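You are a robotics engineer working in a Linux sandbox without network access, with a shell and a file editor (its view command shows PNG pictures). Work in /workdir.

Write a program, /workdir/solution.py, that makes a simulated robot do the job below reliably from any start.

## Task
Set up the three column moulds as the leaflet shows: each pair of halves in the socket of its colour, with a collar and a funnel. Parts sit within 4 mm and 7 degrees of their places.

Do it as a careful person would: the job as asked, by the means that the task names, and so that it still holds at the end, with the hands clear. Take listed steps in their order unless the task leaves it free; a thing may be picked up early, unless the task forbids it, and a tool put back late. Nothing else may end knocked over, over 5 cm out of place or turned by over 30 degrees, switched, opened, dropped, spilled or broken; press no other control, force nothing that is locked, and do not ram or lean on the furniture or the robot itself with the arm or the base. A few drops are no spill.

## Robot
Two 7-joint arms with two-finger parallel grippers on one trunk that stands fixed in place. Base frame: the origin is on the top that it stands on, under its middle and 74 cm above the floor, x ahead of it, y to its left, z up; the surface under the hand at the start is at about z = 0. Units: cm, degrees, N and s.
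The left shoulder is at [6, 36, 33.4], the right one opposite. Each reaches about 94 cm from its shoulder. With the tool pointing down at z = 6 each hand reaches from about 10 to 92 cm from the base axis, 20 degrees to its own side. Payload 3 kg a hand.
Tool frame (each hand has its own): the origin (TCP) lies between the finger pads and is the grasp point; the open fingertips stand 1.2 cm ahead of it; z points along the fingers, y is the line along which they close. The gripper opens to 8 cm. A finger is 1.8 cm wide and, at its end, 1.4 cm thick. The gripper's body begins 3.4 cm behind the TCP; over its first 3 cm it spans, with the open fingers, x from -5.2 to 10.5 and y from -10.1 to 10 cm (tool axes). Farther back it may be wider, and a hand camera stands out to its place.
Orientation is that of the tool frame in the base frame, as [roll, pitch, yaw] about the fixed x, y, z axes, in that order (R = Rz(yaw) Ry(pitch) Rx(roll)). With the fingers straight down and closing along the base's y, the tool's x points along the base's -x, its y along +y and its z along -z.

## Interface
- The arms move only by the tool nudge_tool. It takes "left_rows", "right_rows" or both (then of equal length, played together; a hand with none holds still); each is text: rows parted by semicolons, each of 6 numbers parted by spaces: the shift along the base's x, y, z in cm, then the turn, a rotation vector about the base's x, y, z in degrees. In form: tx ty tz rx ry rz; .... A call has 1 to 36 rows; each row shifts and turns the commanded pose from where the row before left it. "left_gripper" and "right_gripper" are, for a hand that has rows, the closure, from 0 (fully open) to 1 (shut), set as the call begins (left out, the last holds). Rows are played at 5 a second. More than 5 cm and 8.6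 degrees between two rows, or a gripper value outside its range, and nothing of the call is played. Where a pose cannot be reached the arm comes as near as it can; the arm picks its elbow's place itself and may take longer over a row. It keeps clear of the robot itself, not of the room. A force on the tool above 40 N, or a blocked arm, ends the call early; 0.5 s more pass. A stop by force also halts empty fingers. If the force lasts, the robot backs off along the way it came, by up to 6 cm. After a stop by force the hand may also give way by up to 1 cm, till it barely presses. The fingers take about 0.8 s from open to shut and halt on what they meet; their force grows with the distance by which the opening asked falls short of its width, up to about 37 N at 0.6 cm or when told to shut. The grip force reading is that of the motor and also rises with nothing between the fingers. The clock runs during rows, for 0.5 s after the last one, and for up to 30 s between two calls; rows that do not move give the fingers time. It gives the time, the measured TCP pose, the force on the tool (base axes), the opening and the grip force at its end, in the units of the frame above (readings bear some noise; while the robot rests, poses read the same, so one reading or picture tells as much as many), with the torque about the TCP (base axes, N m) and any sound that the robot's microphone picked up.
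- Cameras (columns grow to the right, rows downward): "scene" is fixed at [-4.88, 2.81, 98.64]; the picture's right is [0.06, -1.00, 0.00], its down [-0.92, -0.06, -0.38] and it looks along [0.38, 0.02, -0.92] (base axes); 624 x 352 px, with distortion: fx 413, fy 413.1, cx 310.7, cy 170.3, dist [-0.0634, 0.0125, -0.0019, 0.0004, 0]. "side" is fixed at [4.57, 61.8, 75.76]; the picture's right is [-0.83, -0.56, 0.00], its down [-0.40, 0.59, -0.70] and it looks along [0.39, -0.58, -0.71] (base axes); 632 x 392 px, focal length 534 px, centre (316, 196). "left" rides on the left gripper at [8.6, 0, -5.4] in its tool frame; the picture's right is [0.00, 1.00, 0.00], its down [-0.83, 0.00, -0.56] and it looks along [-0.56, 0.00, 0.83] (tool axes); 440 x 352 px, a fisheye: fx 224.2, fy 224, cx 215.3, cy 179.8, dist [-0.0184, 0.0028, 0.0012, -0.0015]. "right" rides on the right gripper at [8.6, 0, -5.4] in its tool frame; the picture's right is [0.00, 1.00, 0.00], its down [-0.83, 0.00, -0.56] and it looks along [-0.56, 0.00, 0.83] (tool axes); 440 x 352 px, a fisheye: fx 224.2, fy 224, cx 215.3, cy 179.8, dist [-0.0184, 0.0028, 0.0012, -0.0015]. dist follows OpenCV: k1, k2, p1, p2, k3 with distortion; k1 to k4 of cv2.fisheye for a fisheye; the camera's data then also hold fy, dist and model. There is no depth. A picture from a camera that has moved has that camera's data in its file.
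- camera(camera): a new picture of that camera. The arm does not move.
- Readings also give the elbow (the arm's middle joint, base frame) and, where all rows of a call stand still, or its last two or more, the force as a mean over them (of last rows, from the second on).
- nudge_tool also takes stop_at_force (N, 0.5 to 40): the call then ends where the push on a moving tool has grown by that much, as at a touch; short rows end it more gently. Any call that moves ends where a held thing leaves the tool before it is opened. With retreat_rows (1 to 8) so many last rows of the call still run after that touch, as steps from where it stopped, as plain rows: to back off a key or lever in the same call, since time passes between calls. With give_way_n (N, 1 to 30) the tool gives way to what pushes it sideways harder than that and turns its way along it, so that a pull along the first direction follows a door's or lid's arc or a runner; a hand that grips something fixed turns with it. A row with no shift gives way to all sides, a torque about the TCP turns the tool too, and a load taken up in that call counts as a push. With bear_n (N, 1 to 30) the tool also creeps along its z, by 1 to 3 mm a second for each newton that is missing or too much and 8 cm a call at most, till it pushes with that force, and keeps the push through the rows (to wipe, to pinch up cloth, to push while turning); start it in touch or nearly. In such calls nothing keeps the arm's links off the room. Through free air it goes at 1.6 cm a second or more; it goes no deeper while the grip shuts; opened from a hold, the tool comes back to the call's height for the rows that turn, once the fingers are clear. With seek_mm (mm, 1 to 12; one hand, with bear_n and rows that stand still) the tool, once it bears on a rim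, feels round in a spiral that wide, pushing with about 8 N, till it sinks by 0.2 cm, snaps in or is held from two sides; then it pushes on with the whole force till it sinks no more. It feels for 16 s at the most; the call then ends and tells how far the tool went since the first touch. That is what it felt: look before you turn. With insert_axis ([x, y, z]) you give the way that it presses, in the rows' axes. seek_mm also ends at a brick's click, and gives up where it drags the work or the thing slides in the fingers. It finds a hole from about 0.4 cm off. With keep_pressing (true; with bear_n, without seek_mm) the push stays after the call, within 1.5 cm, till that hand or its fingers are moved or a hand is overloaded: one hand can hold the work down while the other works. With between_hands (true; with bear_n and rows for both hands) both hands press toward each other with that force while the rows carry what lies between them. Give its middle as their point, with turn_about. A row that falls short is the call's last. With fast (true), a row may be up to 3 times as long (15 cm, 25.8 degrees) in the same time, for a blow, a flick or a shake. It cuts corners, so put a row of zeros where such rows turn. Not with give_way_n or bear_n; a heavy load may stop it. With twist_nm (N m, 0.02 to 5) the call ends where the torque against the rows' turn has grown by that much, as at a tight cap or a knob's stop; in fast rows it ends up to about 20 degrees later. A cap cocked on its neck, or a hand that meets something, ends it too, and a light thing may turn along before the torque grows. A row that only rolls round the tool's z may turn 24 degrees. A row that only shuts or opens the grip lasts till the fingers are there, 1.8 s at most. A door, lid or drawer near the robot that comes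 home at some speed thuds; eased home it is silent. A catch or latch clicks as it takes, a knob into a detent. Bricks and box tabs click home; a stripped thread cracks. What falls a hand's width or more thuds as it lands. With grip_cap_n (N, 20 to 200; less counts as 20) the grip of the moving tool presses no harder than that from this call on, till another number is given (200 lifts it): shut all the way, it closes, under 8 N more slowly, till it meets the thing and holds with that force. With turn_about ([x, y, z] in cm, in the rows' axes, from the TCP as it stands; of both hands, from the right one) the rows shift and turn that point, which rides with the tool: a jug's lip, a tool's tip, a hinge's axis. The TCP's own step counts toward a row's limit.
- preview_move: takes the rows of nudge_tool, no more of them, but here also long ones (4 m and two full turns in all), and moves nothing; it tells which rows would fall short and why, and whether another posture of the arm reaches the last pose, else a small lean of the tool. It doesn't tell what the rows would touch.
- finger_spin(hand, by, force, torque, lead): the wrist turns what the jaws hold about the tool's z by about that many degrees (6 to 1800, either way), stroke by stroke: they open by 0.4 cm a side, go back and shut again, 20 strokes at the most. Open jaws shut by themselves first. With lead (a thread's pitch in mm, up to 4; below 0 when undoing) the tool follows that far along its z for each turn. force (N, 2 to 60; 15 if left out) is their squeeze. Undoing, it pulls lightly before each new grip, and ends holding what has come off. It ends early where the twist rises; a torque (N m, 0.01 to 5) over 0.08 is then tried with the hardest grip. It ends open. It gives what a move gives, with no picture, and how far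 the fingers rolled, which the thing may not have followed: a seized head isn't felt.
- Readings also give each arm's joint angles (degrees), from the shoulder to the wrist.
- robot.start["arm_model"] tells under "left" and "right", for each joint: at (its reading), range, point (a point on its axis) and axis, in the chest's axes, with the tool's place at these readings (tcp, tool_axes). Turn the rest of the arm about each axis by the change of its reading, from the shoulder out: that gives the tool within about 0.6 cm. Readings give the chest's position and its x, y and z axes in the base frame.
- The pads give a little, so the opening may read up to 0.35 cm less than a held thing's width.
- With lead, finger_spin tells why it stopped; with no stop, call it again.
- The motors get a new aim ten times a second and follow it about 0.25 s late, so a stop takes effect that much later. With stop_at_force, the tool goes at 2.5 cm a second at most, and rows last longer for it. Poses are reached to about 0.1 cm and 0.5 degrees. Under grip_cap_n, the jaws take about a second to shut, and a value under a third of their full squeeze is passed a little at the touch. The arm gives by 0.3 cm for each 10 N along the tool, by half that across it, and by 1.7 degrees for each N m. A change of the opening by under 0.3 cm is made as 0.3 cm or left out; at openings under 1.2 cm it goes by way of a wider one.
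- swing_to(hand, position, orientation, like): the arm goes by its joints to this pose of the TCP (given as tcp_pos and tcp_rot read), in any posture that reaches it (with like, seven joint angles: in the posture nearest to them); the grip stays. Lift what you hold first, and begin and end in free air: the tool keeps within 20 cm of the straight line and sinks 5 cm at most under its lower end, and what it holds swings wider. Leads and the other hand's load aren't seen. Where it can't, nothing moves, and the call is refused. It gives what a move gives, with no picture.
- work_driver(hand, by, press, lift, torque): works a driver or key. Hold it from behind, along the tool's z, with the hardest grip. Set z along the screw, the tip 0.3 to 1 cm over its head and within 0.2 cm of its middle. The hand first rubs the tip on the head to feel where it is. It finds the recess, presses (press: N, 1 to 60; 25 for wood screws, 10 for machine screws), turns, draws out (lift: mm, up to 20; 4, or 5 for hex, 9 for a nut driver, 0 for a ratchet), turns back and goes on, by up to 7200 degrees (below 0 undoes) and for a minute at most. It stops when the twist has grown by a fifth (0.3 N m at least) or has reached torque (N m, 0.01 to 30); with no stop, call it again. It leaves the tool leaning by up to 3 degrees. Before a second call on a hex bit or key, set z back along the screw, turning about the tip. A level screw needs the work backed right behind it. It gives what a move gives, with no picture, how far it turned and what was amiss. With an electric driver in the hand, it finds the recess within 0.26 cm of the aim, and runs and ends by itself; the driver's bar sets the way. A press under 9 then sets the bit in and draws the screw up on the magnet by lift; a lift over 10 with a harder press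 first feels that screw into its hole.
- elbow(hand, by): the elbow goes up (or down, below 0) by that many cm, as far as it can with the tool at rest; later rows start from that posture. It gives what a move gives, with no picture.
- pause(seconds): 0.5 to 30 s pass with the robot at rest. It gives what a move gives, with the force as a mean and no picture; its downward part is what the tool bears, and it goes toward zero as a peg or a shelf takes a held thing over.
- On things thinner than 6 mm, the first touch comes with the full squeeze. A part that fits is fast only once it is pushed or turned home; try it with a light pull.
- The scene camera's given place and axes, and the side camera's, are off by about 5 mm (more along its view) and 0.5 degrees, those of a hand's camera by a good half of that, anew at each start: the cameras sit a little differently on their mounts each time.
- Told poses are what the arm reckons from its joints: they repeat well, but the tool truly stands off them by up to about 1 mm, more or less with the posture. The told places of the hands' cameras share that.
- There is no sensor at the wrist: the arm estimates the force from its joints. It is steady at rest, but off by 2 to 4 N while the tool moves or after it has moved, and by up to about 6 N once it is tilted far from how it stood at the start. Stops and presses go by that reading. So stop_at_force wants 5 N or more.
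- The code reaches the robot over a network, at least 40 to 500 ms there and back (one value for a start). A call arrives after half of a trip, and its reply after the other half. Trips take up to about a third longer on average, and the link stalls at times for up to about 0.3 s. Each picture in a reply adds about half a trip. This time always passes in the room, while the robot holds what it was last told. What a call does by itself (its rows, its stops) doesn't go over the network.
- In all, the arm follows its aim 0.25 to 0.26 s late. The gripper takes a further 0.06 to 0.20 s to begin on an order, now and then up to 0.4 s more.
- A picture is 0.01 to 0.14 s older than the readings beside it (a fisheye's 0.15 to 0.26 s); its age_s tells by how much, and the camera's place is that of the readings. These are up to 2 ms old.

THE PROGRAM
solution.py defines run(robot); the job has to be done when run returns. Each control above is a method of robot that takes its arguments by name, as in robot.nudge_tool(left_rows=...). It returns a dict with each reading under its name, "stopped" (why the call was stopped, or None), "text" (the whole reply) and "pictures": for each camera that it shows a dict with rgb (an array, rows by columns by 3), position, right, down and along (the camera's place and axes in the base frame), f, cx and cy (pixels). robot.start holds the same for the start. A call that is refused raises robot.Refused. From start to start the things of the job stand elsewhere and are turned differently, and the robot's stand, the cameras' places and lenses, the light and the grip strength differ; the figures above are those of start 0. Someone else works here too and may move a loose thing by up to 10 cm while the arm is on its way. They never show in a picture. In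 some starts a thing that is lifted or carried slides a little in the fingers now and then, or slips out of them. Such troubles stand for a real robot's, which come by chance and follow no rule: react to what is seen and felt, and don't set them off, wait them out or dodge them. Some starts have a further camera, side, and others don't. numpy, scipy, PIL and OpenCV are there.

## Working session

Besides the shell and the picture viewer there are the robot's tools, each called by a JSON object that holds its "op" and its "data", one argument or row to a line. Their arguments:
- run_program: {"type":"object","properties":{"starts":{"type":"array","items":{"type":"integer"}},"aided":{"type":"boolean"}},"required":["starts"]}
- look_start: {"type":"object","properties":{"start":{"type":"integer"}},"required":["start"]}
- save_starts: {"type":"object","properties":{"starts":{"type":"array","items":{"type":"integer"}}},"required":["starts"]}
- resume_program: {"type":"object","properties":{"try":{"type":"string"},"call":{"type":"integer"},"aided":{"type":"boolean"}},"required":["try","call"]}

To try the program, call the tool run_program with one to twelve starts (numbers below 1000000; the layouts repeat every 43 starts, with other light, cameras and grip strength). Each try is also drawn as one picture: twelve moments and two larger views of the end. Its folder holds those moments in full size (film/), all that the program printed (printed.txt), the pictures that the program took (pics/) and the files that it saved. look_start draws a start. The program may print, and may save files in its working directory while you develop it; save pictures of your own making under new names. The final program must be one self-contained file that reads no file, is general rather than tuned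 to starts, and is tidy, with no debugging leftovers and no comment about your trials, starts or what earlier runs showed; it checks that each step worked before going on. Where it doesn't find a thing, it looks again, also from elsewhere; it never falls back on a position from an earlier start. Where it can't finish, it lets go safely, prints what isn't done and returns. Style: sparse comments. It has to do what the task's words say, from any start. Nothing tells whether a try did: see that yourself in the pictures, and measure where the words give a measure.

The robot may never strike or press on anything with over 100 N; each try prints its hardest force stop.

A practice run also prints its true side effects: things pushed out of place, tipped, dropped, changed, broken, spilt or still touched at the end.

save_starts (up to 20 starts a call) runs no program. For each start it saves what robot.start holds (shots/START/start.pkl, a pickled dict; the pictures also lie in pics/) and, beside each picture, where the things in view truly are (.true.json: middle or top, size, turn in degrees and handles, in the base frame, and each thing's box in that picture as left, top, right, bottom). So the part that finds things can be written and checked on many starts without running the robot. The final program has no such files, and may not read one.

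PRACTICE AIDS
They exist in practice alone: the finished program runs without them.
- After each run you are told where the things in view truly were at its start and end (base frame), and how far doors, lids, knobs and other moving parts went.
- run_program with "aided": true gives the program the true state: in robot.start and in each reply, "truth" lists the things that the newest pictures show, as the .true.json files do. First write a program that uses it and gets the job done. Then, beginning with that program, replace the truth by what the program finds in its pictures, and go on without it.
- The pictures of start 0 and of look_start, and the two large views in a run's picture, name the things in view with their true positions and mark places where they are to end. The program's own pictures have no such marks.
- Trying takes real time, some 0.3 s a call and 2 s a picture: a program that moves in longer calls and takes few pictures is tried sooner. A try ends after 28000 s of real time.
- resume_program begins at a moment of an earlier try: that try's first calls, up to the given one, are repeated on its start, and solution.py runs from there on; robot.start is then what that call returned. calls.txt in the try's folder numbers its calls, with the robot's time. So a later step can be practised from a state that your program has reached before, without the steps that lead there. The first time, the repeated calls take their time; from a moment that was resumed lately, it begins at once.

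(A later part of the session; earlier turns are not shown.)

View /workdir/tmp/a.png

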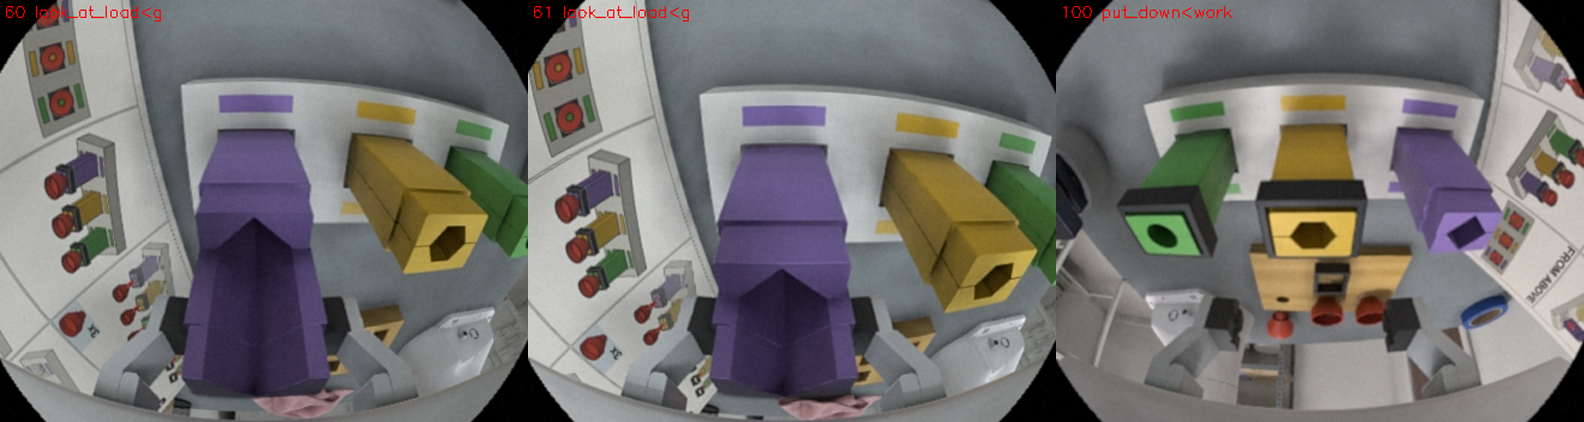

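```bash
cd /workdir && wc -l src/*.py && cat src/a_head.py src/b_arm.py src/c_things.py
```

```text
  134 src/a_head.py
  214 src/b_arm.py
  105 src/c_things.py
   76 src/e_body.py
  102 src/f_shapes.py
  130 src/g_view.py
   61 src/h_fit.py
  228 src/i_search.py
  166 src/j_world.py
  115 src/k_plan.py
  389 src/l_job.py
 1720 total
"""Sets up three column moulds: the pairs of halves in their sockets, then the collars, then the funnels.

Lengths are in cm, angles in degrees, poses are 4 x 4 matrices in the base frame.
"""
import heapq
import itertools
from collections import Counter, namedtuple

import cv2
import numpy as np
from scipy.ndimage import uniform_filter
from scipy.spatial.transform import Rotation

HANDS = ("left", "right")
COLOURS = ("green", "yellow", "purple")


class Setback(Exception):
    """A step did not work out; it is worth looking again and retrying."""


# ---------------------------------------------------------------- geometry

def pose(shift=(0, 0, 0), turn=(0, 0, 0)):
    shift, turn = np.broadcast_arrays(np.asarray(shift, float), np.asarray(turn, float))
    T = np.zeros(shift.shape[:-1] + (4, 4))
    R = Rotation.from_rotvec(np.radians(turn).reshape(-1, 3)).as_matrix()
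    T[..., :3, :3], T[..., :3, 3], T[..., 3, 3] = R.reshape(shift.shape + (3,)), shift, 1
    return T


def spin(axis, angle):
    return pose(turn=np.multiply.outer(angle, np.eye(3)["xyz".index(axis)]))


def raised(T, height):
    return pose((0, 0, height)) @ T


def apply(T, points):
    return points @ np.swapaxes(T[..., :3, :3], -1, -2) + T[..., None, :3, 3]


def unit(v):
    return v / (np.linalg.norm(v, axis=-1, keepdims=True) + 1e-12)


def difference(A, B):
    """The shift and the turn (base axes) that take A to B."""
    R = B[..., :3, :3] @ np.swapaxes(A[..., :3, :3], -1, -2)
    turn = Rotation.from_matrix(R.reshape(-1, 3, 3)).as_rotvec(degrees=True).reshape(R.shape[:-1])
    return B[..., :3, 3] - A[..., :3, 3], turn


def apart(A, B):
    shift, turn = difference(A, B)
    return np.linalg.norm(shift, axis=-1), np.linalg.norm(turn, axis=-1)


def displaced(T, shift, turn=(0, 0, 0)):
    """T shifted, and turned about its own origin, in base axes."""
    out = pose(turn=turn) @ T
    out[..., :3, 3] = T[..., :3, 3]
    return pose(shift) @ out


def line(A, B, step=3.0):
    shift, turn = difference(A, B)
    count = int(max(np.linalg.norm(shift), np.linalg.norm(turn) / 3) / step) + 1
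    t = np.arange(1, count + 1)[:, None] / count
    return list(displaced(A, t * shift, t * turn))


def lean_of(T):
    """Angle between the z axis of T and the vertical."""
    return np.degrees(np.arccos(np.clip(abs(T[..., 2, 2]), 0, 1)))


def levelled(T):
    up = T[:3, 2] * np.sign(T[2, 2])
    return displaced(T, (0, 0, 0), unit(np.cross(up, (0, 0, 1))) * lean_of(T))


def grid(*axes):
    return np.array(list(itertools.product(*(np.atleast_1d(axis) for axis in axes))), float)


def box(x, y, z, frame=np.eye(4)):
    """A box from its ranges, as (pose, half sizes)."""
    ranges = np.array([r if isinstance(r, tuple) else (-r, r) for r in (x, y, z)], float)
    return frame @ pose(ranges.mean(1)), np.ptp(ranges, axis=1) / 2


def placed(T, boxes):
    return [(T @ frame, half) for frame, half in boxes]


def stacked(boxes):
    return np.array([b[0] for b in boxes]), np.array([b[1] for b in boxes])


def box_gap(first, second):
    """Least separation between two sets of boxes; below zero where they overlap."""
    if not first or not second:
        return np.inf
    (A, a), (B, b) = stacked(first), stacked(second)
    local = np.abs(np.einsum("jkl,ijk->ijl", B[:, :3, :3], A[:, None, :3, 3] - B[:, :3, 3]))
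    rough = (local - b).max(2) - np.linalg.norm(a, axis=1)[:, None]
    i, j = np.nonzero(rough < 4)
    if not len(i):
        return rough.min()
    Ra, Rb = np.swapaxes(A[i, :3, :3], 1, 2), np.swapaxes(B[j, :3, :3], 1, 2)
    axes = np.concatenate([Ra, Rb, unit(np.cross(Ra[:, :, None], Rb[:, None]).reshape(-1, 9, 3))], 1)
    span = np.abs(np.einsum("nak,nk->na", axes, A[i, :3, 3] - B[j, :3, 3]))
    for R, half in ((Ra, a[i]), (Rb, b[j])):
        span -= (np.abs(axes @ np.swapaxes(R, 1, 2)) * half[:, None]).sum(2)
    span[np.linalg.norm(axes, axis=2) < 0.9] = -np.inf
    return span.max(1).min()


def point_gap(points, boxes):
    """Distance from each point to the nearest of the boxes."""
    out = np.full(points.shape[:-1], np.inf)
    for frame, half in boxes:
        d = np.abs((points - frame[:3, 3]) @ frame[:3, :3]) - half
        out = np.minimum(out, np.linalg.norm(np.maximum(d, 0), axis=-1))
    return out


def height_range(boxes):
    frames, half = stacked(boxes)
    reach = (np.abs(frames[:, 2, :3]) * half).sum(1)
    return (frames[:, 2, 3] - reach).min(), (frames[:, 2, 3] + reach).max()


# ---------------------------------------------------------------- the arms

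DOWN = spin("y", 180)
JOINT_LOW = np.array([-164, -99, -164, 6, -164, -33, -209.0])
JOINT_HIGH = np.array([164, 99, 164, 174, 164, 179, 119.0])
JOINT_SIGN = np.array([1, 1, 1, -1, 1, -1, 1.0])
JOINT_ZERO = np.array([0, 0, 0, 0, 0, 180, 0.0])
JOINT_WEIGHT = np.array([1, 1, 0.8, 0.8, 0.5, 0.5, 0.3])
LINKS = ((0, 33.4, 0), (0, 0, -90), (0, 31.6, 90), (8.25, 0, 90), (-8.25, 38.4, -90), (0, 0, 90), (8.8, 20.7, 90))
# The left arm is the mirror image of the right one.
ROOT = {"right": pose((6, -36, 0)), "left": pose((6, 36, 0)) @ np.diag([1, -1, 1, 1.0])}
FLANGE = {"right": np.diag([-1, -1, 1, 1.0]), "left": np.diag([-1, 1, 1, 1.0])}
PARK = np.array([0, -45, -62, 128, -38, 60, 0.0])
MAST = [box((-10, 5.2), 5.2, (0, 8)), box((-10, 7.3), 3.2, (8, 13)), box((-12, 2), 3.2, (13, 110))]
FEET = [box((-10, 13.5), (y - 8, y + 8), (0, 30)) for y in (-36, 36)] + [box((-10, 9.5), 7, (0, 30))]

# Capsules round the links: (link, one end, other end, radius).
CAPSULES = (
    (0, (0, 0, -30), (0, 0, -22), 7), (0, (0, 0, -18), (0, -2, -8), 5.7), (0, (0, -7.5, 0), (0, 7.5, 0), 5.8),
    (0, (0, -3, -9), (0, -6, -3), 5.7), (1, (0, -3, 6), (0, -9, 3), 5.7), (1, (0, -10, 2), (0, -21, 0), 5.7),
    (2, (0, 0, -9), (5, 4, -3), 5.7), (2, (8.25, -6, 0), (8.25, 6, 0), 5.8), (3, (-4, 4, 4), (-8.25, 10, 0), 5.7),
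    (4, (0, 0, -27), (0, 1, -20), 5.7), (4, (0, 6, -18), (0, 9.5, -5), 3.6), (4, (0, 0, 0), (0, 8, 0), 5.2),
    (5, (4, 0, 0), (8.8, -2, 0), 4.7), (5, (8.8, 1, 0), (8.8, 4.5, 0), 4.7), (6, (0, 0, -15), (0, 0, -12), 4.5),
    (6, (0, -7.2, -6.4), (0, 7.2, -6.4), 3.4), (6, (0, -7.2, -9.5), (0, 7.2, -9.5), 3.4),
    (6, (5, 0, -9), (9.3, 0, -6.4), 2.9), (6, (0, -3.5, -0.6), (0, 3.5, -0.6), 1.9))
BALL_LINK, BALL_AT, BALL_RADIUS = map(np.array, zip(*[
    (index, np.r_[p, 1], radius) for index, a, b, radius in CAPSULES
    for p in np.linspace(a, b, int(1.3 * np.linalg.norm(np.subtract(a, b)) / radius) + 2)]))
FOREARM = (BALL_LINK == 4) & (BALL_AT[:, 2] < -15)
MAY_MEET = (np.outer(BALL_LINK == 0, BALL_LINK >= 4) | np.outer(BALL_LINK <= 2, BALL_LINK >= 5)
            | np.outer(FOREARM, BALL_LINK == 6))
LIMB = (BALL_LINK > 0) & (BALL_LINK < 6)
HAND_BODY = [box(3.2, 10.2, (-13, -3.4)), box((3, 8), 1.5, (-12, -6.6)),
             box(2.2, 2.3, (-2.6, 0), pose((8.6, 0, -5.4), (0, -34, 0)))]


def finger_boxes(opening):
    sides = spin("z", np.array([0, 180]))
    return [box(width, (opening / 2, opening / 2 + thick), z, side) for side in sides
            for width, thick, z in ((0.9, 1.4, (-0.6, 1.2)), (1.05, 2.1, (-2, -0.6)), (1.05, 2.7, (-3.4, -2)))]


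def link(index, angle):
    a, d, twist = LINKS[index]
    ct, st, c, s = np.cos(np.radians(twist)), np.sin(np.radians(twist)), np.cos(angle), np.sin(angle)
    T = np.zeros(np.shape(angle) + (4, 4))
    T[..., 0, 0], T[..., 0, 1], T[..., 0, 3] = c, -s, a
    T[..., 1, 0], T[..., 1, 1], T[..., 1, 2], T[..., 1, 3] = s * ct, c * ct, -st, -d * st
    T[..., 2, 0], T[..., 2, 1], T[..., 2, 2], T[..., 2, 3] = s * st, c * st, ct, d * ct
    T[..., 3, 3] = 1
    return T


def link_frames(hand, q):
    """The frames of the seven links; the last is the tool's."""
    angles = np.radians(q * JOINT_SIGN + JOINT_ZERO)
    frames = list(itertools.accumulate((link(i, angles[..., i]) for i in range(7)), np.matmul, initial=ROOT[hand]))
    return np.stack(frames[1:7] + [frames[7] @ FLANGE[hand]], -3)


def tool_at(hand, q):
    return link_frames(hand, q)[..., 6, :, :]


def balls(hand, q):
    return np.einsum("...nij,nj->...ni", link_frames(hand, q)[..., BALL_LINK, :3, :], BALL_AT)


def ball_gaps(A, B):
    square = (A * A).sum(-1)[..., None] + (B * B).sum(-1)[..., None, :] - 2 * A @ np.swapaxes(B, -1, -2)
    return np.sqrt(np.abs(square)) - BALL_RADIUS[:, None] - BALL_RADIUS


def joint_margin(q):
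    stretched = q[..., 3] - 32
    return np.minimum(np.minimum(q - JOINT_LOW, JOINT_HIGH - q).min(-1), stretched)


def postures(hand, T):
    """Postures that put the tool at T, solved in closed form for a range of angles of the last joint."""
    q7 = np.arange(JOINT_LOW[6] + 2, JOINT_HIGH[6], 2.0)
    wrist = np.linalg.inv(ROOT[hand]) @ T @ FLANGE[hand] @ np.linalg.inv(link(6, np.radians(q7)))
    shoulder = np.einsum("nji,nj->ni", wrist[:, :3, :3], (0, 0, LINKS[0][1]) - wrist[:, :3, 3])
    offset, upper, fore = LINKS[3][0], LINKS[2][1], LINKS[4][1]
    a, b = np.hypot(upper, offset), np.hypot(fore, offset)
    found = []
    with np.errstate(invalid="ignore"):
        t4 = (np.arccos((a * a + b * b - (shoulder ** 2).sum(1)) / (2 * a * b))
              - np.pi - np.arctan2(offset, upper) - np.arctan2(offset, fore))
        across, along = (np.einsum("nji,j->ni", link(3, t4)[:, :3, :3], (-offset, 0, -upper))[:, :2] + (offset, -fore)).T
        for branch in (1, -1):
            t6 = np.arctan2(*shoulder.T[:2]) + branch * np.arccos(along / np.hypot(*shoulder.T[:2]))
            s = np.einsum("nij,nj->ni", link(5, t6)[:, :3, :3], shoulder) * np.sign(across)[:, None]
            t5 = np.arctan2(-s[:, 1], s[:, 0])
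            R = wrist[:, :3, :3] @ np.swapaxes((link(3, t4) @ link(4, t5) @ link(5, t6))[:, :3, :3], 1, 2)
            for k in (1, -1):
                t = np.c_[np.arctan2(k * R[:, 1, 2], k * R[:, 0, 2]), k * np.arccos(R[:, 2, 2]),
                          np.arctan2(k * R[:, 2, 1], -k * R[:, 2, 0]), t4, t5, t6]
                found.append(np.c_[((np.degrees(t) - JOINT_ZERO[:6]) * JOINT_SIGN[:6] + 180) % 360 - 180, q7])
        q = np.vstack(found)
        return q[joint_margin(q) > 0]


def follow(hand, q, T):
    """Brings the postures q to the nearby pose T with the least joint motion."""
    mirror = np.linalg.det(ROOT[hand])
    for _ in range(3):
        frames = link_frames(hand, q)
        axes = frames[:, :, :3, 2] * JOINT_SIGN[:, None] * mirror
        arms = frames[:, 6:, :3, 3] - frames[:, :, :3, 3]
        Jt = np.concatenate([np.cross(axes, arms), 30 * axes], 2)
        shift, turn = difference(frames[:, 6], T)
        error = np.c_[shift, 30 * np.radians(turn)][..., None]
        q = q + np.degrees(Jt @ np.linalg.solve(np.swapaxes(Jt, 1, 2) @ Jt + 0.3 * np.eye(6), error))[..., 0]
    return q, apart(tool_at(hand, q), T)[0] < 0.1


def travel(q0, q1):
    return np.linalg.norm((q1 - q0) * JOINT_WEIGHT, axis=-1)


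class Space:
    """What one arm has to keep clear of: itself, the other arm, the tall things, and all that lies below floor."""

    def __init__(self, hand, other_joints, tall, floor):
        self.hand, self.tall, self.floor = hand, tall, floor
        self.other = balls(HANDS[hand == "left"], other_joints)

    def robot_gap(self, B):
        own = ball_gaps(B, B)[:, MAY_MEET].min(1)
        mast = (point_gap(B, MAST) - BALL_RADIUS).min(1) + 1
        return np.min([own, mast, ball_gaps(B, self.other).min((1, 2))], 0)

    def room_gap(self, points, radii):
        return (np.minimum(point_gap(points, self.tall), points[..., 2] - self.floor) - radii).min(1)

    def strain(self, q):
        """How awkward the postures are while the hand works low; infinite where they are ruled out."""
        B = balls(self.hand, q)
        margin, robot, room = joint_margin(q), self.robot_gap(B), self.room_gap(B[:, LIMB], BALL_RADIUS[LIMB])
        cost = (np.maximum(12 - margin, 0) ** 2 / 15 + np.maximum(6 - robot, 0) ** 2 / 2
                + np.maximum(6 - room, 0) ** 2 / 3 + (abs(q[:, 2]) + abs(q[:, 4])) / 90)
        return np.where((margin > 1.5) & (robot > 1.2) & (room > 1), cost, np.inf)

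    def entry(self, path, near):
        """(cost, posture at path[0]) for running along the path, coming from the posture near."""
        q = postures(self.hand, path[-1])
        if not len(q):
            return np.inf, None
        cost = self.strain(q)
        order = np.argsort(cost + travel(near, q) / 100)
        order = order[np.isfinite(cost[order])]
        order = np.r_[order[:10], order[10::max(len(order) // 20, 1)]]
        q, cost = q[order], cost[order]
        for T in [T for a, b in itertools.pairwise(path[::-1]) for T in line(a, b)]:
            if len(q):
                q, reached = follow(self.hand, q, T)
                cost = np.maximum(cost, np.where(reached, self.strain(q), np.inf))
                q, cost = q[np.isfinite(cost)], cost[np.isfinite(cost)]
        if not len(q):
            return np.inf, None
        cost = cost + travel(near, q) / 100
        return cost.min(), q[cost.argmin()]

    def gaps(self, q, load):
        B, T = balls(self.hand, q), tool_at(self.hand, q)
        robot, room = self.robot_gap(B), self.room_gap(B[:, BALL_LINK > 0], BALL_RADIUS[BALL_LINK > 0])
        if len(load):
            points = apply(T, load)
            room = np.minimum(room, self.room_gap(points, 0))
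            for body, radii in ((B[:, BALL_LINK < 5], BALL_RADIUS[BALL_LINK < 5]), (self.other[None], BALL_RADIUS)):
                spacing = np.linalg.norm(points[:, :, None] - body[:, None], axis=-1) - radii
                robot = np.minimum(robot, spacing.min((1, 2)))
            robot = np.minimum(robot, point_gap(points, MAST).min(1))
        return np.c_[robot, room, joint_margin(q), (T[:, 2, 2] < -0.3) * 9.0]

    def route(self, start, goal, load, rng):
        """Postures to pass, in straight joint moves, from start to goal; load: carried points in tool axes."""
        wanted = np.array([4, 2.5, 2, 1.0])
        ends = np.array([start, goal])
        end_gaps = np.minimum(self.gaps(ends, load) - 0.3, wanted)

        def allowed(q):
            eased = end_gaps[:, None] + (travel(ends[:, None], q)[..., None] - 4).clip(0) / 8
            return (self.gaps(q, load) >= np.minimum(eased.min(0), wanted)).all(1)

        def free(a, b):
            q = np.linspace(a, b, int(travel(a, b) / 2) + 2)
            return allowed(q[::5]).all() and allowed(q).all()

        if free(start, goal):
            return [goal]
        lifted = []
        for q, away in itertools.product(ends, ((0, 0, 3), (2, 0, 2), (-1, 0, 3))):
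            T = tool_at(self.hand, q)
            for step in range(1, 7):
                q = follow(self.hand, q[None], displaced(T, np.multiply(away, step)))[0][0]
                lifted.append(q)
        between = start + rng.random((600, 1)) * (goal - start)
        vias = np.vstack([lifted, between + rng.normal(size=(600, 7)) * rng.uniform(5, 45, (600, 1))])
        vias = vias[allowed(vias)]
        from_start, to_goal = [], []
        for via in vias[np.argsort(travel(start, vias) + travel(goal, vias))][:150]:
            out, back = free(start, via), free(via, goal)
            if out and back:
                return [via, goal]
            for a, b in [(via, b) for b in to_goal[-6:] if out] + [(a, via) for a in from_start[-6:] if back]:
                if free(a, b):
                    return [a, b, goal]
            from_start += [via] * bool(out)
            to_goal += [via] * bool(back)
        return None


# ---------------------------------------------------------------- the things

SOCKET_X = dict(zip(COLOURS, (-8.5, 0, 8.5)))
SOCKET_FLOOR, STAND_TOP = 1.2, 3.4
SEAT_HEIGHT = {"half": SOCKET_FLOOR + 5.5, "collar": SOCKET_FLOOR + 10, "funnel": SOCKET_FLOOR + 12}
LEAFLET_FACE = pose((0, -9.65, 0), (-28, 0, 0))


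def disc(radius, z):
    return [box(radius, 0.42 * radius, z, spin("z", a)) for a in (0, 45, 90, 135)]


# A part's origin is its middle, a fixture's lies on the table. A half's groove faces its -y.
SOLIDS = {
    "half": [box(2.2, 0.9, (-5.5, 3.7)), box(2, (-0.9, 0.7), (3.7, 5.5))],
    "collar": [box(2.55, (1.7, 2.15), 0.8, spin("z", a)) for a in (0, 180)]
              + [box((2.1, 2.55), 2.15, 0.8, spin("z", a)) for a in (0, 180)],
    "funnel": disc(2.35, (0.5, 2.25)) + disc(1.75, (-0.7, 0.5)) + [box(0.65, 0.65, (-2.25, -0.7))],
    "stand": [box(13, 5, (0, STAND_TOP))],
    "rack": [box(7.5, 8.5, (0, 2.8))],
    "tray": [box(7.5, 10, (0, 1.6))],
    "leaflet": [box(21, (0, 10), (0, 30), LEAFLET_FACE), box(90, (12, 40), (0, 150))],
}
EXTENT = {"half": (2.2, 0.9, 5.5), "collar": (2.55, 2.15, 0.8), "funnel": (2.35, 2.35, 2.25)}
TABLE = box(200, 200, (-10, 0))
CORNERS = np.array(list(itertools.product((-1, 1), repeat=3)))


class Thing:
    def __init__(self, kind, colour, T):
        self.kind, self.colour, self.T = kind, colour, T
        self.seat, self.score = None, 0

    def __str__(self):
        return f"{self.colour} half" if self.kind == "half" else self.kind

    def solids(self):
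        return placed(self.T, SOLIDS[self.kind])


def solids_of(things):
    return [solid for thing in things for solid in thing.solids()]


def seats(kind, colour, stand):
    """The poses in which a part of this kind is in place on the column of this colour."""
    middle = stand.T @ pose((SOCKET_X[colour], 0, SEAT_HEIGHT[kind]))
    if kind == "half":
        return list(middle @ spin("z", np.array([0, 180])) @ pose((0, 0.9, 0)))
    if kind == "collar":
        return [middle @ spin("z", a) @ spin("x", b) for a in (0, 180) for b in (0, 180)]
    return list(middle @ spin("z", np.arange(0, 360, 30)))


# ---------------------------------------------------------------- grasps

# tool: its pose in the part's frame; fits: whether the part can be seated from this grasp.
Grasp = namedtuple("Grasp", "cost tool width opening fits")
LEANS = (0, 10, -10, 20, -20, 30, -30, 40, -40, 50, -50)


def pinch(point, closing, lean):
    """Both tool poses that close along the level direction closing and lean about it."""
    return pose(point) @ spin("z", closing - 90) @ spin("y", lean) @ DOWN @ spin("z", np.array([0, 180]))


def tip_depth(lean):
    return 1.2 * np.cos(np.radians(lean)) + 0.9 * abs(np.sin(np.radians(lean)))


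def half_grasps():
    for lean in LEANS:
        for y in (0.2, 0.55, 0.9):
            for cost, z, width in ((0, 3.2, 4.4), (1.5, 3.85 + tip_depth(lean), 4.0)):
                for tool in pinch((0, y, z), 0, lean):
                    yield Grasp(cost + y * 2 + abs(lean) / 12, tool, width, width + 1, True)
    for lean in (45, 60, 90, -45, -60, -90):
        for y, z in itertools.product((0.5, 0.8, -0.5, -0.8), (2.6, 0)):
            for tool in pinch((0, y, z), 0, lean):
                yield Grasp(6, tool, 4.4, 5.4, z > 0)
    for lean, side, z in itertools.product((45, 60, 90), (1, -1), (2.5, 0)):
        for tool in pinch((1.7 * side, 0, z), 90, lean * side):
            yield Grasp(8, tool, 1.8, 3, False)


def collar_grasps():
    for lean, flip in itertools.product(LEANS, spin("x", np.array([0, 180]))):
        z = tip_depth(lean) - 0.6
        for closing, width in ((90, 4.3), (0, 5.1)):
            for cost, along, up in ((0, 0, 0), (1.5, 0, 0.5), (3, 1.1, 0), (3, -1.1, 0), (4, 1.1, 0.5), (4, -1.1, 0.5)):
                for tool in pinch((along * (closing == 90), along * (closing == 0), z + up), closing, lean):
                    yield Grasp(cost + abs(lean) / 8, flip @ tool, width, width + 0.9, True)
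        for closing, wall in ((0, 2.325), (90, 1.925), (180, 2.325), (270, 1.925)):
            for tool in spin("z", closing) @ pinch((wall, 0, z), 0, lean):
                yield Grasp(5 + abs(lean) / 8, flip @ tool, 0.45, 1.4, False)


def funnel_grasps():
    for closing, lean in itertools.product(range(0, 180, 30), LEANS + (60, -60, 90, -90, 120, -120, 150, -150)):
        for tool in pinch((0, 0, 1.7), closing, lean):
            yield Grasp(abs(lean) / 12, tool, 4.65, 5.7, abs(lean) <= 60)


GRASPS = {"half": list(half_grasps()), "collar": list(collar_grasps()), "funnel": list(funnel_grasps())}
```

```bash
cd /workdir && cat src/e_body.py src/f_shapes.py src/g_view.py src/h_fit.py
```

```text
# ---------------------------------------------------------------- moving

class Body:
    """The robot's controls, in terms of poses and postures."""

    def __init__(self, robot):
        self.robot, self.state = robot, robot.start
        self.rng = np.random.default_rng(0)

    def tool(self, hand):
        T = pose(self.state[hand + "_tcp_pos"])
        T[:3, :3] = Rotation.from_euler("xyz", self.state[hand + "_tcp_rot"], degrees=True).as_matrix()
        return T

    def joints(self, hand):
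        return np.array(self.state[hand + "_joint angles"], float)

    def opening(self, hand):
        return self.state[hand + "_finger_gap"]

    def rows(self, hand, targets, step):
        path = [self.tool(hand)]
        for target in targets:
            path += line(path[-1], target, step)
        return [" ".join(f"{v:.4f}" for v in np.r_[difference(a, b)]) for a, b in itertools.pairwise(path)]

    def play(self, hand, rows, **options):
        """Plays the rows; tells why they were cut short, or None."""
        for first in range(0, len(rows), 36):
            self.state = self.robot.nudge_tool(**{hand + "_rows": ";".join(rows[first:first + 36])}, **options)
            if self.state["stopped"]:
                return self.state["stopped"]
        return None

    def arrived(self, hand, target, within=0.6):
        distance, angle = apart(self.tool(hand), target)
        return distance < within and angle < 3

    def move(self, hand, *targets, step=2.5):
        stopped = self.play(hand, self.rows(hand, targets, step))
        if stopped or not self.arrived(hand, targets[-1]):
            raise Setback(f"the {hand} hand did not get there: {stopped or 'it fell short'}")

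    def feel(self, hand, *targets, step=0.15, force=6):
        """Moves slowly, till a touch; tells whether there was one."""
        return bool(self.play(hand, self.rows(hand, targets, step), stop_at_force=force))

    def grip(self, hand, opening):
        self.play(hand, ["0 0 0 0 0 0"] * 3, **{hand + "_gripper": float(np.clip(1 - opening / 8, 0, 1))})

    def picture(self, hand):
        self.state = self.robot.pause(seconds=0.5)
        return self.robot.camera(camera=hand)["pictures"][hand]

    def hop(self, hand, q):
        T = tool_at(hand, q)
        angles = Rotation.from_matrix(T[:3, :3]).as_euler("xyz", degrees=True)
        try:
            self.state = self.robot.swing_to(hand=hand, position=T[:3, 3].tolist(), orientation=angles.tolist(),
                                             like=q.tolist())
        except self.robot.Refused:
            self.move(hand, *tool_at(hand, np.linspace(self.joints(hand), q, 9)[1:]))
        if self.state["stopped"]:
            raise Setback(f"the {hand} arm was stopped: {self.state['stopped']}")

    def swing(self, hand, goal, space, load=()):
        """Goes to the posture goal by short joint moves."""
        routes = (space.route(self.joints(hand), goal, load, self.rng) for _ in range(3))
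        route = next((route for route in routes if route), None)
        if route is None:
            raise Setback(f"no clear way for the {hand} arm")
        for via in route:
            start = self.joints(hand)
            for q in np.linspace(start, via, int(np.abs((via - start) * JOINT_WEIGHT).max() / 45) + 2)[1:]:
                self.hop(hand, q)

# ---------------------------------------------------------------- what the things look like

# Sample points along the edges, with their directions and the normals of the two faces that meet there.
Edges = namedtuple("Edges", "points tangents first second")
Mesh = namedtuple("Mesh", "quads normals edges radius")


def ring(outline, z):
    return np.c_[outline, np.full(len(outline), z)]


def rectangle(x, y, at=(0, 0)):
    return np.array([(-x, -y), (x, -y), (x, y), (-x, y)]) + at


def loft(rings, spacing):
    """Quads between anticlockwise rings that run up the outside, and samples of their edges."""
    V = np.array(rings, float)
    W = np.roll(V, -1, 1)
    quads = np.stack([V[:-1], W[:-1], W[1:], V[1:]], 2)
    N = unit(np.cross(W[1:] - V[:-1], V[1:] - W[:-1]))
    samples = []
    for edges in ((V[1:-1], W[1:-1], N[:-1], N[1:]), (V[:-1], V[1:], np.roll(N, 1, 1), N)):
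        for a, b, first, second in zip(*(e.reshape(-1, 3) for e in edges)):
            length = np.linalg.norm(b - a)
            count = max(round(length / spacing), 1)
            if length > 0.15 and first @ second < 0.9995:
                samples += [(a + (b - a) * (i + 0.5) / count, unit(b - a), first, second) for i in range(count)]
    return quads.reshape(-1, 4, 3), N.reshape(-1, 3), np.array(samples)


def marking(outline, z, spacing):
    """The edges of something that shows on a level face."""
    samples = loft([ring(outline, z - 0.1), ring(outline, z), ring(outline * 0 + outline.mean(0), z)], spacing)[2]
    samples[:, 2] = 0
    return np.zeros((0, 4, 3)), np.zeros((0, 3)), samples


def mesh(*pieces):
    quads, normals, samples = map(np.concatenate, zip(*pieces))
    return Mesh(quads, normals, Edges(*np.swapaxes(samples, 0, 1)), np.linalg.norm(quads, axis=-1).max())


def block(x, y, low, high, spacing):
    return loft([ring(rectangle(0, 0), low), ring(rectangle(x, y), low), ring(rectangle(x, y), high),
                 ring(rectangle(0, 0), high)], spacing)


def half_mesh(groove):
    def section(x, back, front=None):
        face = np.array([(-x, 0), *groove, (x, 0)]) - (0, 0.9)
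        rear = np.c_[face[::-1, 0], np.full(len(face), back)]
        if front is not None:
            face[:, 1] = front
        return np.vstack([face, rear])

    body, neck, seam = section(2.2, 0.9), section(2, 0.7), section(1.9, 0.62, 0.62)
    return mesh(loft([ring(seam, -5.5), ring(body, -5.5), ring(body, 3.7), ring(neck, 3.7), ring(neck, 5.5),
                      ring(seam, 5.5)], 0.4))


def circle(radius, angles):
    return radius * np.c_[np.cos(np.radians(angles)), np.sin(np.radians(angles))]


def collar_mesh():
    profile = ((0, 0), (0, -0.8), (0.41, -0.8), (0.41, 0.8), (0, 0.8), (0, 0))
    return mesh(loft([ring(rectangle(2.12 + out, 1.72 + out), z) for out, z in profile], 0.35))


FUNNEL_PROFILE = ((0.5, -1.5), (0.5, -2.25), (0.68, -2.25), (0.87, -1), (1.39, -1), (2.28, 0.6), (2.35, 2.25),
                  (2.15, 2.25), (2.1, 0.82), (0.55, -1), (0.5, -1.5))


def funnel_mesh():
    return mesh(loft([ring(circle(r, np.arange(0, 360, 15)), z) for r, z in FUNNEL_PROFILE], 0.4))


def stand_mesh():
    marks = [rectangle(2.425, 2.025, (x, 0)) for x in SOCKET_X.values()]
    marks += [rectangle(2.2, 0.55, (x, y)) for x in SOCKET_X.values() for y in (-3.65, 3.65)]
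    return mesh(block(13, 5, 0, STAND_TOP, 0.8), *(marking(outline, STAND_TOP, 0.8) for outline in marks))


def leaflet_mesh():
    quads, normals, samples = block(21, 0.05, 0, 30, 2)
    R = LEAFLET_FACE[:3, :3].T
    samples = samples @ R
    samples[:, 0] += LEAFLET_FACE[:3, 3]
    return mesh((apply(LEAFLET_FACE, quads), normals @ R, samples))


MESHES = {
    ("half", "green"): half_mesh(circle(1.04, np.linspace(180, 0, 9))),
    ("half", "yellow"): half_mesh([(-1.12, 0), (-0.56, 0.96), (0.56, 0.96), (1.12, 0)]),
    ("half", "purple"): half_mesh([(-1.38, 0), (0, 1.38), (1.38, 0)]),
    ("collar", None): collar_mesh(), ("funnel", None): funnel_mesh(), ("stand", None): stand_mesh(),
    ("rack", None): mesh(block(7.5, 8.5, 0, 2.8, 0.8)), ("tray", None): mesh(block(7.5, 10, 0, 1.6, 0.8)),
    ("leaflet", None): leaflet_mesh(),
}
CUBE = mesh(block(1, 1, -1, 1, 9))

# ---------------------------------------------------------------- pictures

def sample(image, pixels):
    """The image at these places, interpolated."""
    flat = pixels.reshape(-1, 2).astype(np.float32)
    padded = np.resize(flat, (len(flat) // 1000 + 1, 1000, 2)) if len(flat) else np.zeros((1, 1, 2), np.float32)
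    values = cv2.remap(image, padded, None, cv2.INTER_LINEAR)
    return values.reshape((-1,) + image.shape[2:])[:len(flat)].reshape(pixels.shape[:-1] + image.shape[2:])


def ramp(value, low, high):
    return np.clip((value - low) / (high - low), 0, 1)


def colour_classes(rgb, table_pixels):
    """How much each pixel looks like each material, from 0 to 1."""
    rgb = cv2.GaussianBlur(rgb, (0, 0), 0.6)
    some = rgb[::4, ::4].reshape(-1, 3)
    grey = np.median(some[(some.min(1) > 0.72 * some.max(1)) & (some.min(1) > 0.15)], 0)
    R, G, B = np.moveaxis(rgb * (grey.mean() / grey), 2, 0)
    a, b = (R - G) / (R + G + B + 0.05), (R / 2 + G / 2 - B) / (R + G + B + 0.05)
    value = np.max([R, G, B], 0)
    plain = sample(np.dstack([value, np.hypot(a, b)]), table_pixels)
    plain = plain[plain[:, 1] < 0.05, 0]
    value = value / (np.median(plain) if len(plain) > 30 else grey.mean())
    classes = {
        "green": ramp(-a, 0.03, 0.08) * ramp(b, 0, 0.04),
        "yellow": ramp(b - 1.5 * a, 0.07, 0.105) * ramp(a, 0, 0.03),
        "purple": ramp(a - 0.6 * b, 0.025, 0.06) * ramp(b, 0.06, 0.02) * ramp(a, 0, 0.015),
        "funnel": ramp(a - 0.6 * b, 0.05, 0.1) * ramp(a, 0.11, 0.18)}
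    uncoloured = 1 - np.max(list(classes.values()), 0)
    greyish = np.maximum(uncoloured, ramp(value, 0.4, 0.3) * 0.7)
    classes["dark"] = ramp(value, 0.9, 0.5) * greyish
    classes["collar"] = ramp(value, 1.05, 0.75) * greyish
    classes["wood"] = ramp(b, 0.06, 0.1) * ramp(a, 0.015, 0.035) * ramp(value, 0.5, 0.7) * uncoloured
    classes["white"] = ramp(value, 1.12, 1.3) * ramp(np.hypot(a, b), 0.08, 0.05)
    classes["table"] = ramp(np.hypot(a, b), 0.08, 0.055) * ramp(value, 0.45, 0.6) * ramp(value, 1.45, 1.3)
    return {name: image.astype(np.float32) for name, image in classes.items()}


class Eye:
    """Where a hand's camera sits in the tool frame."""

    def __init__(self, picture, tool):
        told = pose(picture["position"])
        told[:3, :3] = Rotation.from_matrix(np.array([picture[a] for a in ("right", "down", "along")]).T).as_matrix()
        self.T = np.linalg.solve(tool, told)


class View:
    def __init__(self, picture, eye, tool, opening):
        self.eye, self.tool = eye, tool
        self.focal, self.centre = np.array([picture["f"], picture["fy"]]), np.array([picture["cx"], picture["cy"]])
        self.distortion = np.r_[picture["dist"][::-1], 1]
        self.rgb = picture["rgb"].astype(np.float32) / 255
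        self.size = np.array(self.rgb.shape[1::-1])
        gripper = placed(tool, finger_boxes(opening) + [box(3.2, 10.2, (-13, -3.4))])
        self.gripper = np.concatenate([apply(frame, CUBE.quads * (half + 0.03)) for frame, half in gripper])
        table = self.project(np.mgrid[12:42:2, -44:45:2, 0:1].reshape(3, -1).T)
        self.likeness = colour_classes(self.rgb, table[self.shows(table)])

    @property
    def camera(self):
        return self.tool @ self.eye.T

    def cover(self, part):
        """Counts a held part as a piece of the gripper."""
        self.gripper = np.concatenate([self.gripper, apply(part.T, MESHES[part.kind, part.colour].quads)])

    def project(self, points):
        camera = self.camera
        local = (points - camera[:3, 3]) @ camera[:3, :3]
        r = np.hypot(local[..., 0], local[..., 1]) + 1e-9
        angle = np.arctan2(r, local[..., 2]).clip(0, 1.3)
        return local[..., :2] * (angle * np.polyval(self.distortion, angle ** 2) / r)[..., None] * self.focal + self.centre

    def shows(self, pixels, border=4):
        inside = ((pixels > border) & (pixels < self.size - 1 - border)).all(-1)
        return inside & (np.linalg.norm(pixels - self.centre, axis=-1) < self.focal[0] - border)

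    def hidden(self, points, things):
        """Which of the points lie behind the gripper or behind a face of the things."""
        origin = self.camera[:3, 3]
        rays = points - origin
        lengths = np.linalg.norm(rays, axis=1)
        rays = rays / lengths[:, None]
        groups = [self.gripper]
        for thing in things:
            shape, to = MESHES[thing.kind, thing.colour], thing.T[:3, 3] - origin
            if (np.linalg.norm(np.cross(rays, to), axis=1) < shape.radius).any():
                groups.append(apply(thing.T, shape.quads))
        Q = np.concatenate(groups) - origin
        N = np.cross(Q[:, 2] - Q[:, 0], Q[:, 3] - Q[:, 1])
        offset = (N * Q[:, 0]).sum(1)
        Q, N, offset = (a[offset < -1e-6] for a in (Q, N, offset))
        sides = np.cross(np.roll(Q, -1, 1), Q)
        i, j = np.nonzero((rays @ sides[:, 0].T >= -1e-9) & (rays @ sides[:, 2].T >= -1e-9))
        hit = (np.einsum("nk,nsk->ns", rays[i], sides[j][:, 1::2]) >= -1e-9).all(1)
        i, j = i[hit], j[hit]
        depth = offset[j] / np.minimum((rays[i] * N[j]).sum(1), -1e-12)
        return np.bincount(i, depth < lengths[i] - 0.12, len(points)) > 0


def facing(edges, origins):
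    """For cameras at origins (thing's axes): which edge points are on the outline, and which on a crease."""
    first, second = (origins @ N.T - (edges.points * N).sum(1) for N in (edges.first, edges.second))
    flat = ~edges.first.any(1)
    outline = ((first > 0) != (second > 0)) & ~flat
    crease = ((first > 0) | flat) & (second > 0) & ((edges.first * edges.second).sum(1) < 0.88)
    return outline, crease


Trace = namedtuple("Trace", "points pixels normals outline weight")


def trace(view, thing, things):
    """The edge points of the thing that the view shows, with their normals in the picture, pointing outward."""
    edges = MESHES[thing.kind, thing.colour].edges
    outline, crease = facing(edges, np.linalg.solve(thing.T, view.camera[:, 3])[:3])
    points = apply(thing.T, edges.points)
    pixels = view.project(points)
    keep = np.flatnonzero((outline | crease) & view.shows(pixels))
    keep = keep[~view.hidden(points[keep], [thing] + [t for t in things if t is not thing])]
    along, out = (view.project(points[keep] + 0.01 * v[keep] @ thing.T[:3, :3].T) - pixels[keep]
                  for v in (edges.tangents, edges.first + edges.second))
    normals = unit(along)[:, ::-1] * (1, -1)
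    normals *= np.where((normals * out).sum(1) < 0, -1, 1)[:, None]
    weight = np.minimum(np.linalg.norm(along, axis=1) * 20, 1)
    return Trace(edges.points[keep], pixels[keep], normals, outline[keep], weight)

# ---------------------------------------------------------------- fitting shapes to pictures

def find_edges(view, thing, seen, radius):
    """How far along each normal the picture's edge lies, and how much to trust it."""
    steps = np.arange(-radius - 2.5, radius + 2.6, 0.5)
    across = seen.pixels[:, None] + steps[:, None] * seen.normals[:, None]
    beside = (seen.normals[:, ::-1] * (1, -1))[:, None]
    profile = sample(view.rgb, np.stack([across - beside, across, across + beside])).mean(0)
    slope = np.linalg.norm(profile[:, 5:-1] - profile[:, 1:-5] + profile[:, 4:-2] - profile[:, 2:-4], axis=2)
    before, peak, after = slope[:, :-2], slope[:, 1:-1], slope[:, 2:]
    trust = np.clip((peak - 0.035) / 0.1, 0, 1) * (peak >= before) * (peak > after)
    if thing.kind in EXTENT:
        likeness = sample(view.likeness[thing.colour or thing.kind], across)
        trust *= np.maximum(likeness[:, :-8], likeness[:, 2:-6])
    best = (trust * peak ** 0.5 * np.exp(-(steps[4:-4] / (radius + 0.5)) ** 2)).argmax(1)
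    before, peak, after, trust = (a[np.arange(len(best)), best] for a in (before, peak, after, trust))
    return steps[4:-4][best] + 0.25 * np.clip((before - after) / np.minimum(before - 2 * peak + after, -1e-9), -1, 1), trust


def fit(thing, views, others, spread, radii=(4, 2.5, 1.5, 1.5), axes=np.eye(3), eye=None):
    """Moves the thing, and the eye if one is given, so that its edges lie on those in the views.

    spread: how far off its pose may be, as three shifts and three turns along the axes.
    """
    start, eye_start = thing.T, eye.T if eye else None
    basis = np.kron(np.eye(2), axes)
    prior = np.zeros((12, 12))
    prior[:6, :6] = basis @ np.diag(np.power(spread, -2.0)) @ basis.T
    prior[6:, 6:] = np.eye(6) * (4 if eye else 1e9)
    for radius in radii:
        rows, misses, weights = [], [], []
        for view in views:
            seen = trace(view, thing, others)
            miss, trust = find_edges(view, thing, seen, radius)
            points = apply(thing.T, seen.points)
            pull = ((view.project(points[:, None] + 0.01 * np.eye(3)) - seen.pixels[:, None]) @ seen.normals[..., None])[..., 0] * 100
            turn = [np.radians(np.cross(points - T[:3, 3], pull)) for T in (thing.T, view.camera)]
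            rows.append(np.c_[pull, turn[0], -pull @ view.tool[:3, :3], -turn[1] @ view.tool[:3, :3]])
            misses.append(miss)
            weights.append(trust * seen.weight * np.where(seen.outline | (thing.kind == "stand"), 1, 0.5))
        J, miss, weight = map(np.concatenate, (rows, misses, weights))
        drift = np.concatenate([*difference(start, thing.T), *(difference(eye_start, eye.T) if eye else [np.zeros(6)])])
        step = np.zeros(12)
        for scale in radius * np.array([1, 0.6, 0.4, 0.3]):
            w = weight / (1 + ((miss - J @ step) / scale) ** 2) ** 2 / max(radius / 2, 1) ** 2
            step = np.linalg.solve(J.T @ (J * w[:, None]) + prior, J.T @ (w * miss) - prior @ drift)
        thing.T = displaced(thing.T, step[:3], step[3:6])
        if eye:
            eye.T = displaced(eye.T, step[6:9], step[9:])


def agreement(thing, views, others):
    """The share of the thing's edges that the views bear out, and how many edge points that rests on."""
    hits, total = 0, 1e-6
    for view in views:
        seen = trace(view, thing, others)
        miss, trust = find_edges(view, thing, seen, 1.5)
        weight = seen.weight * np.where(seen.outline | (thing.kind == "stand"), 1, 0.4)
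        hits, total = hits + weight @ (trust * np.exp(-(miss / 1.1) ** 2)), total + weight.sum()
    return hits / (total + 5), total
```

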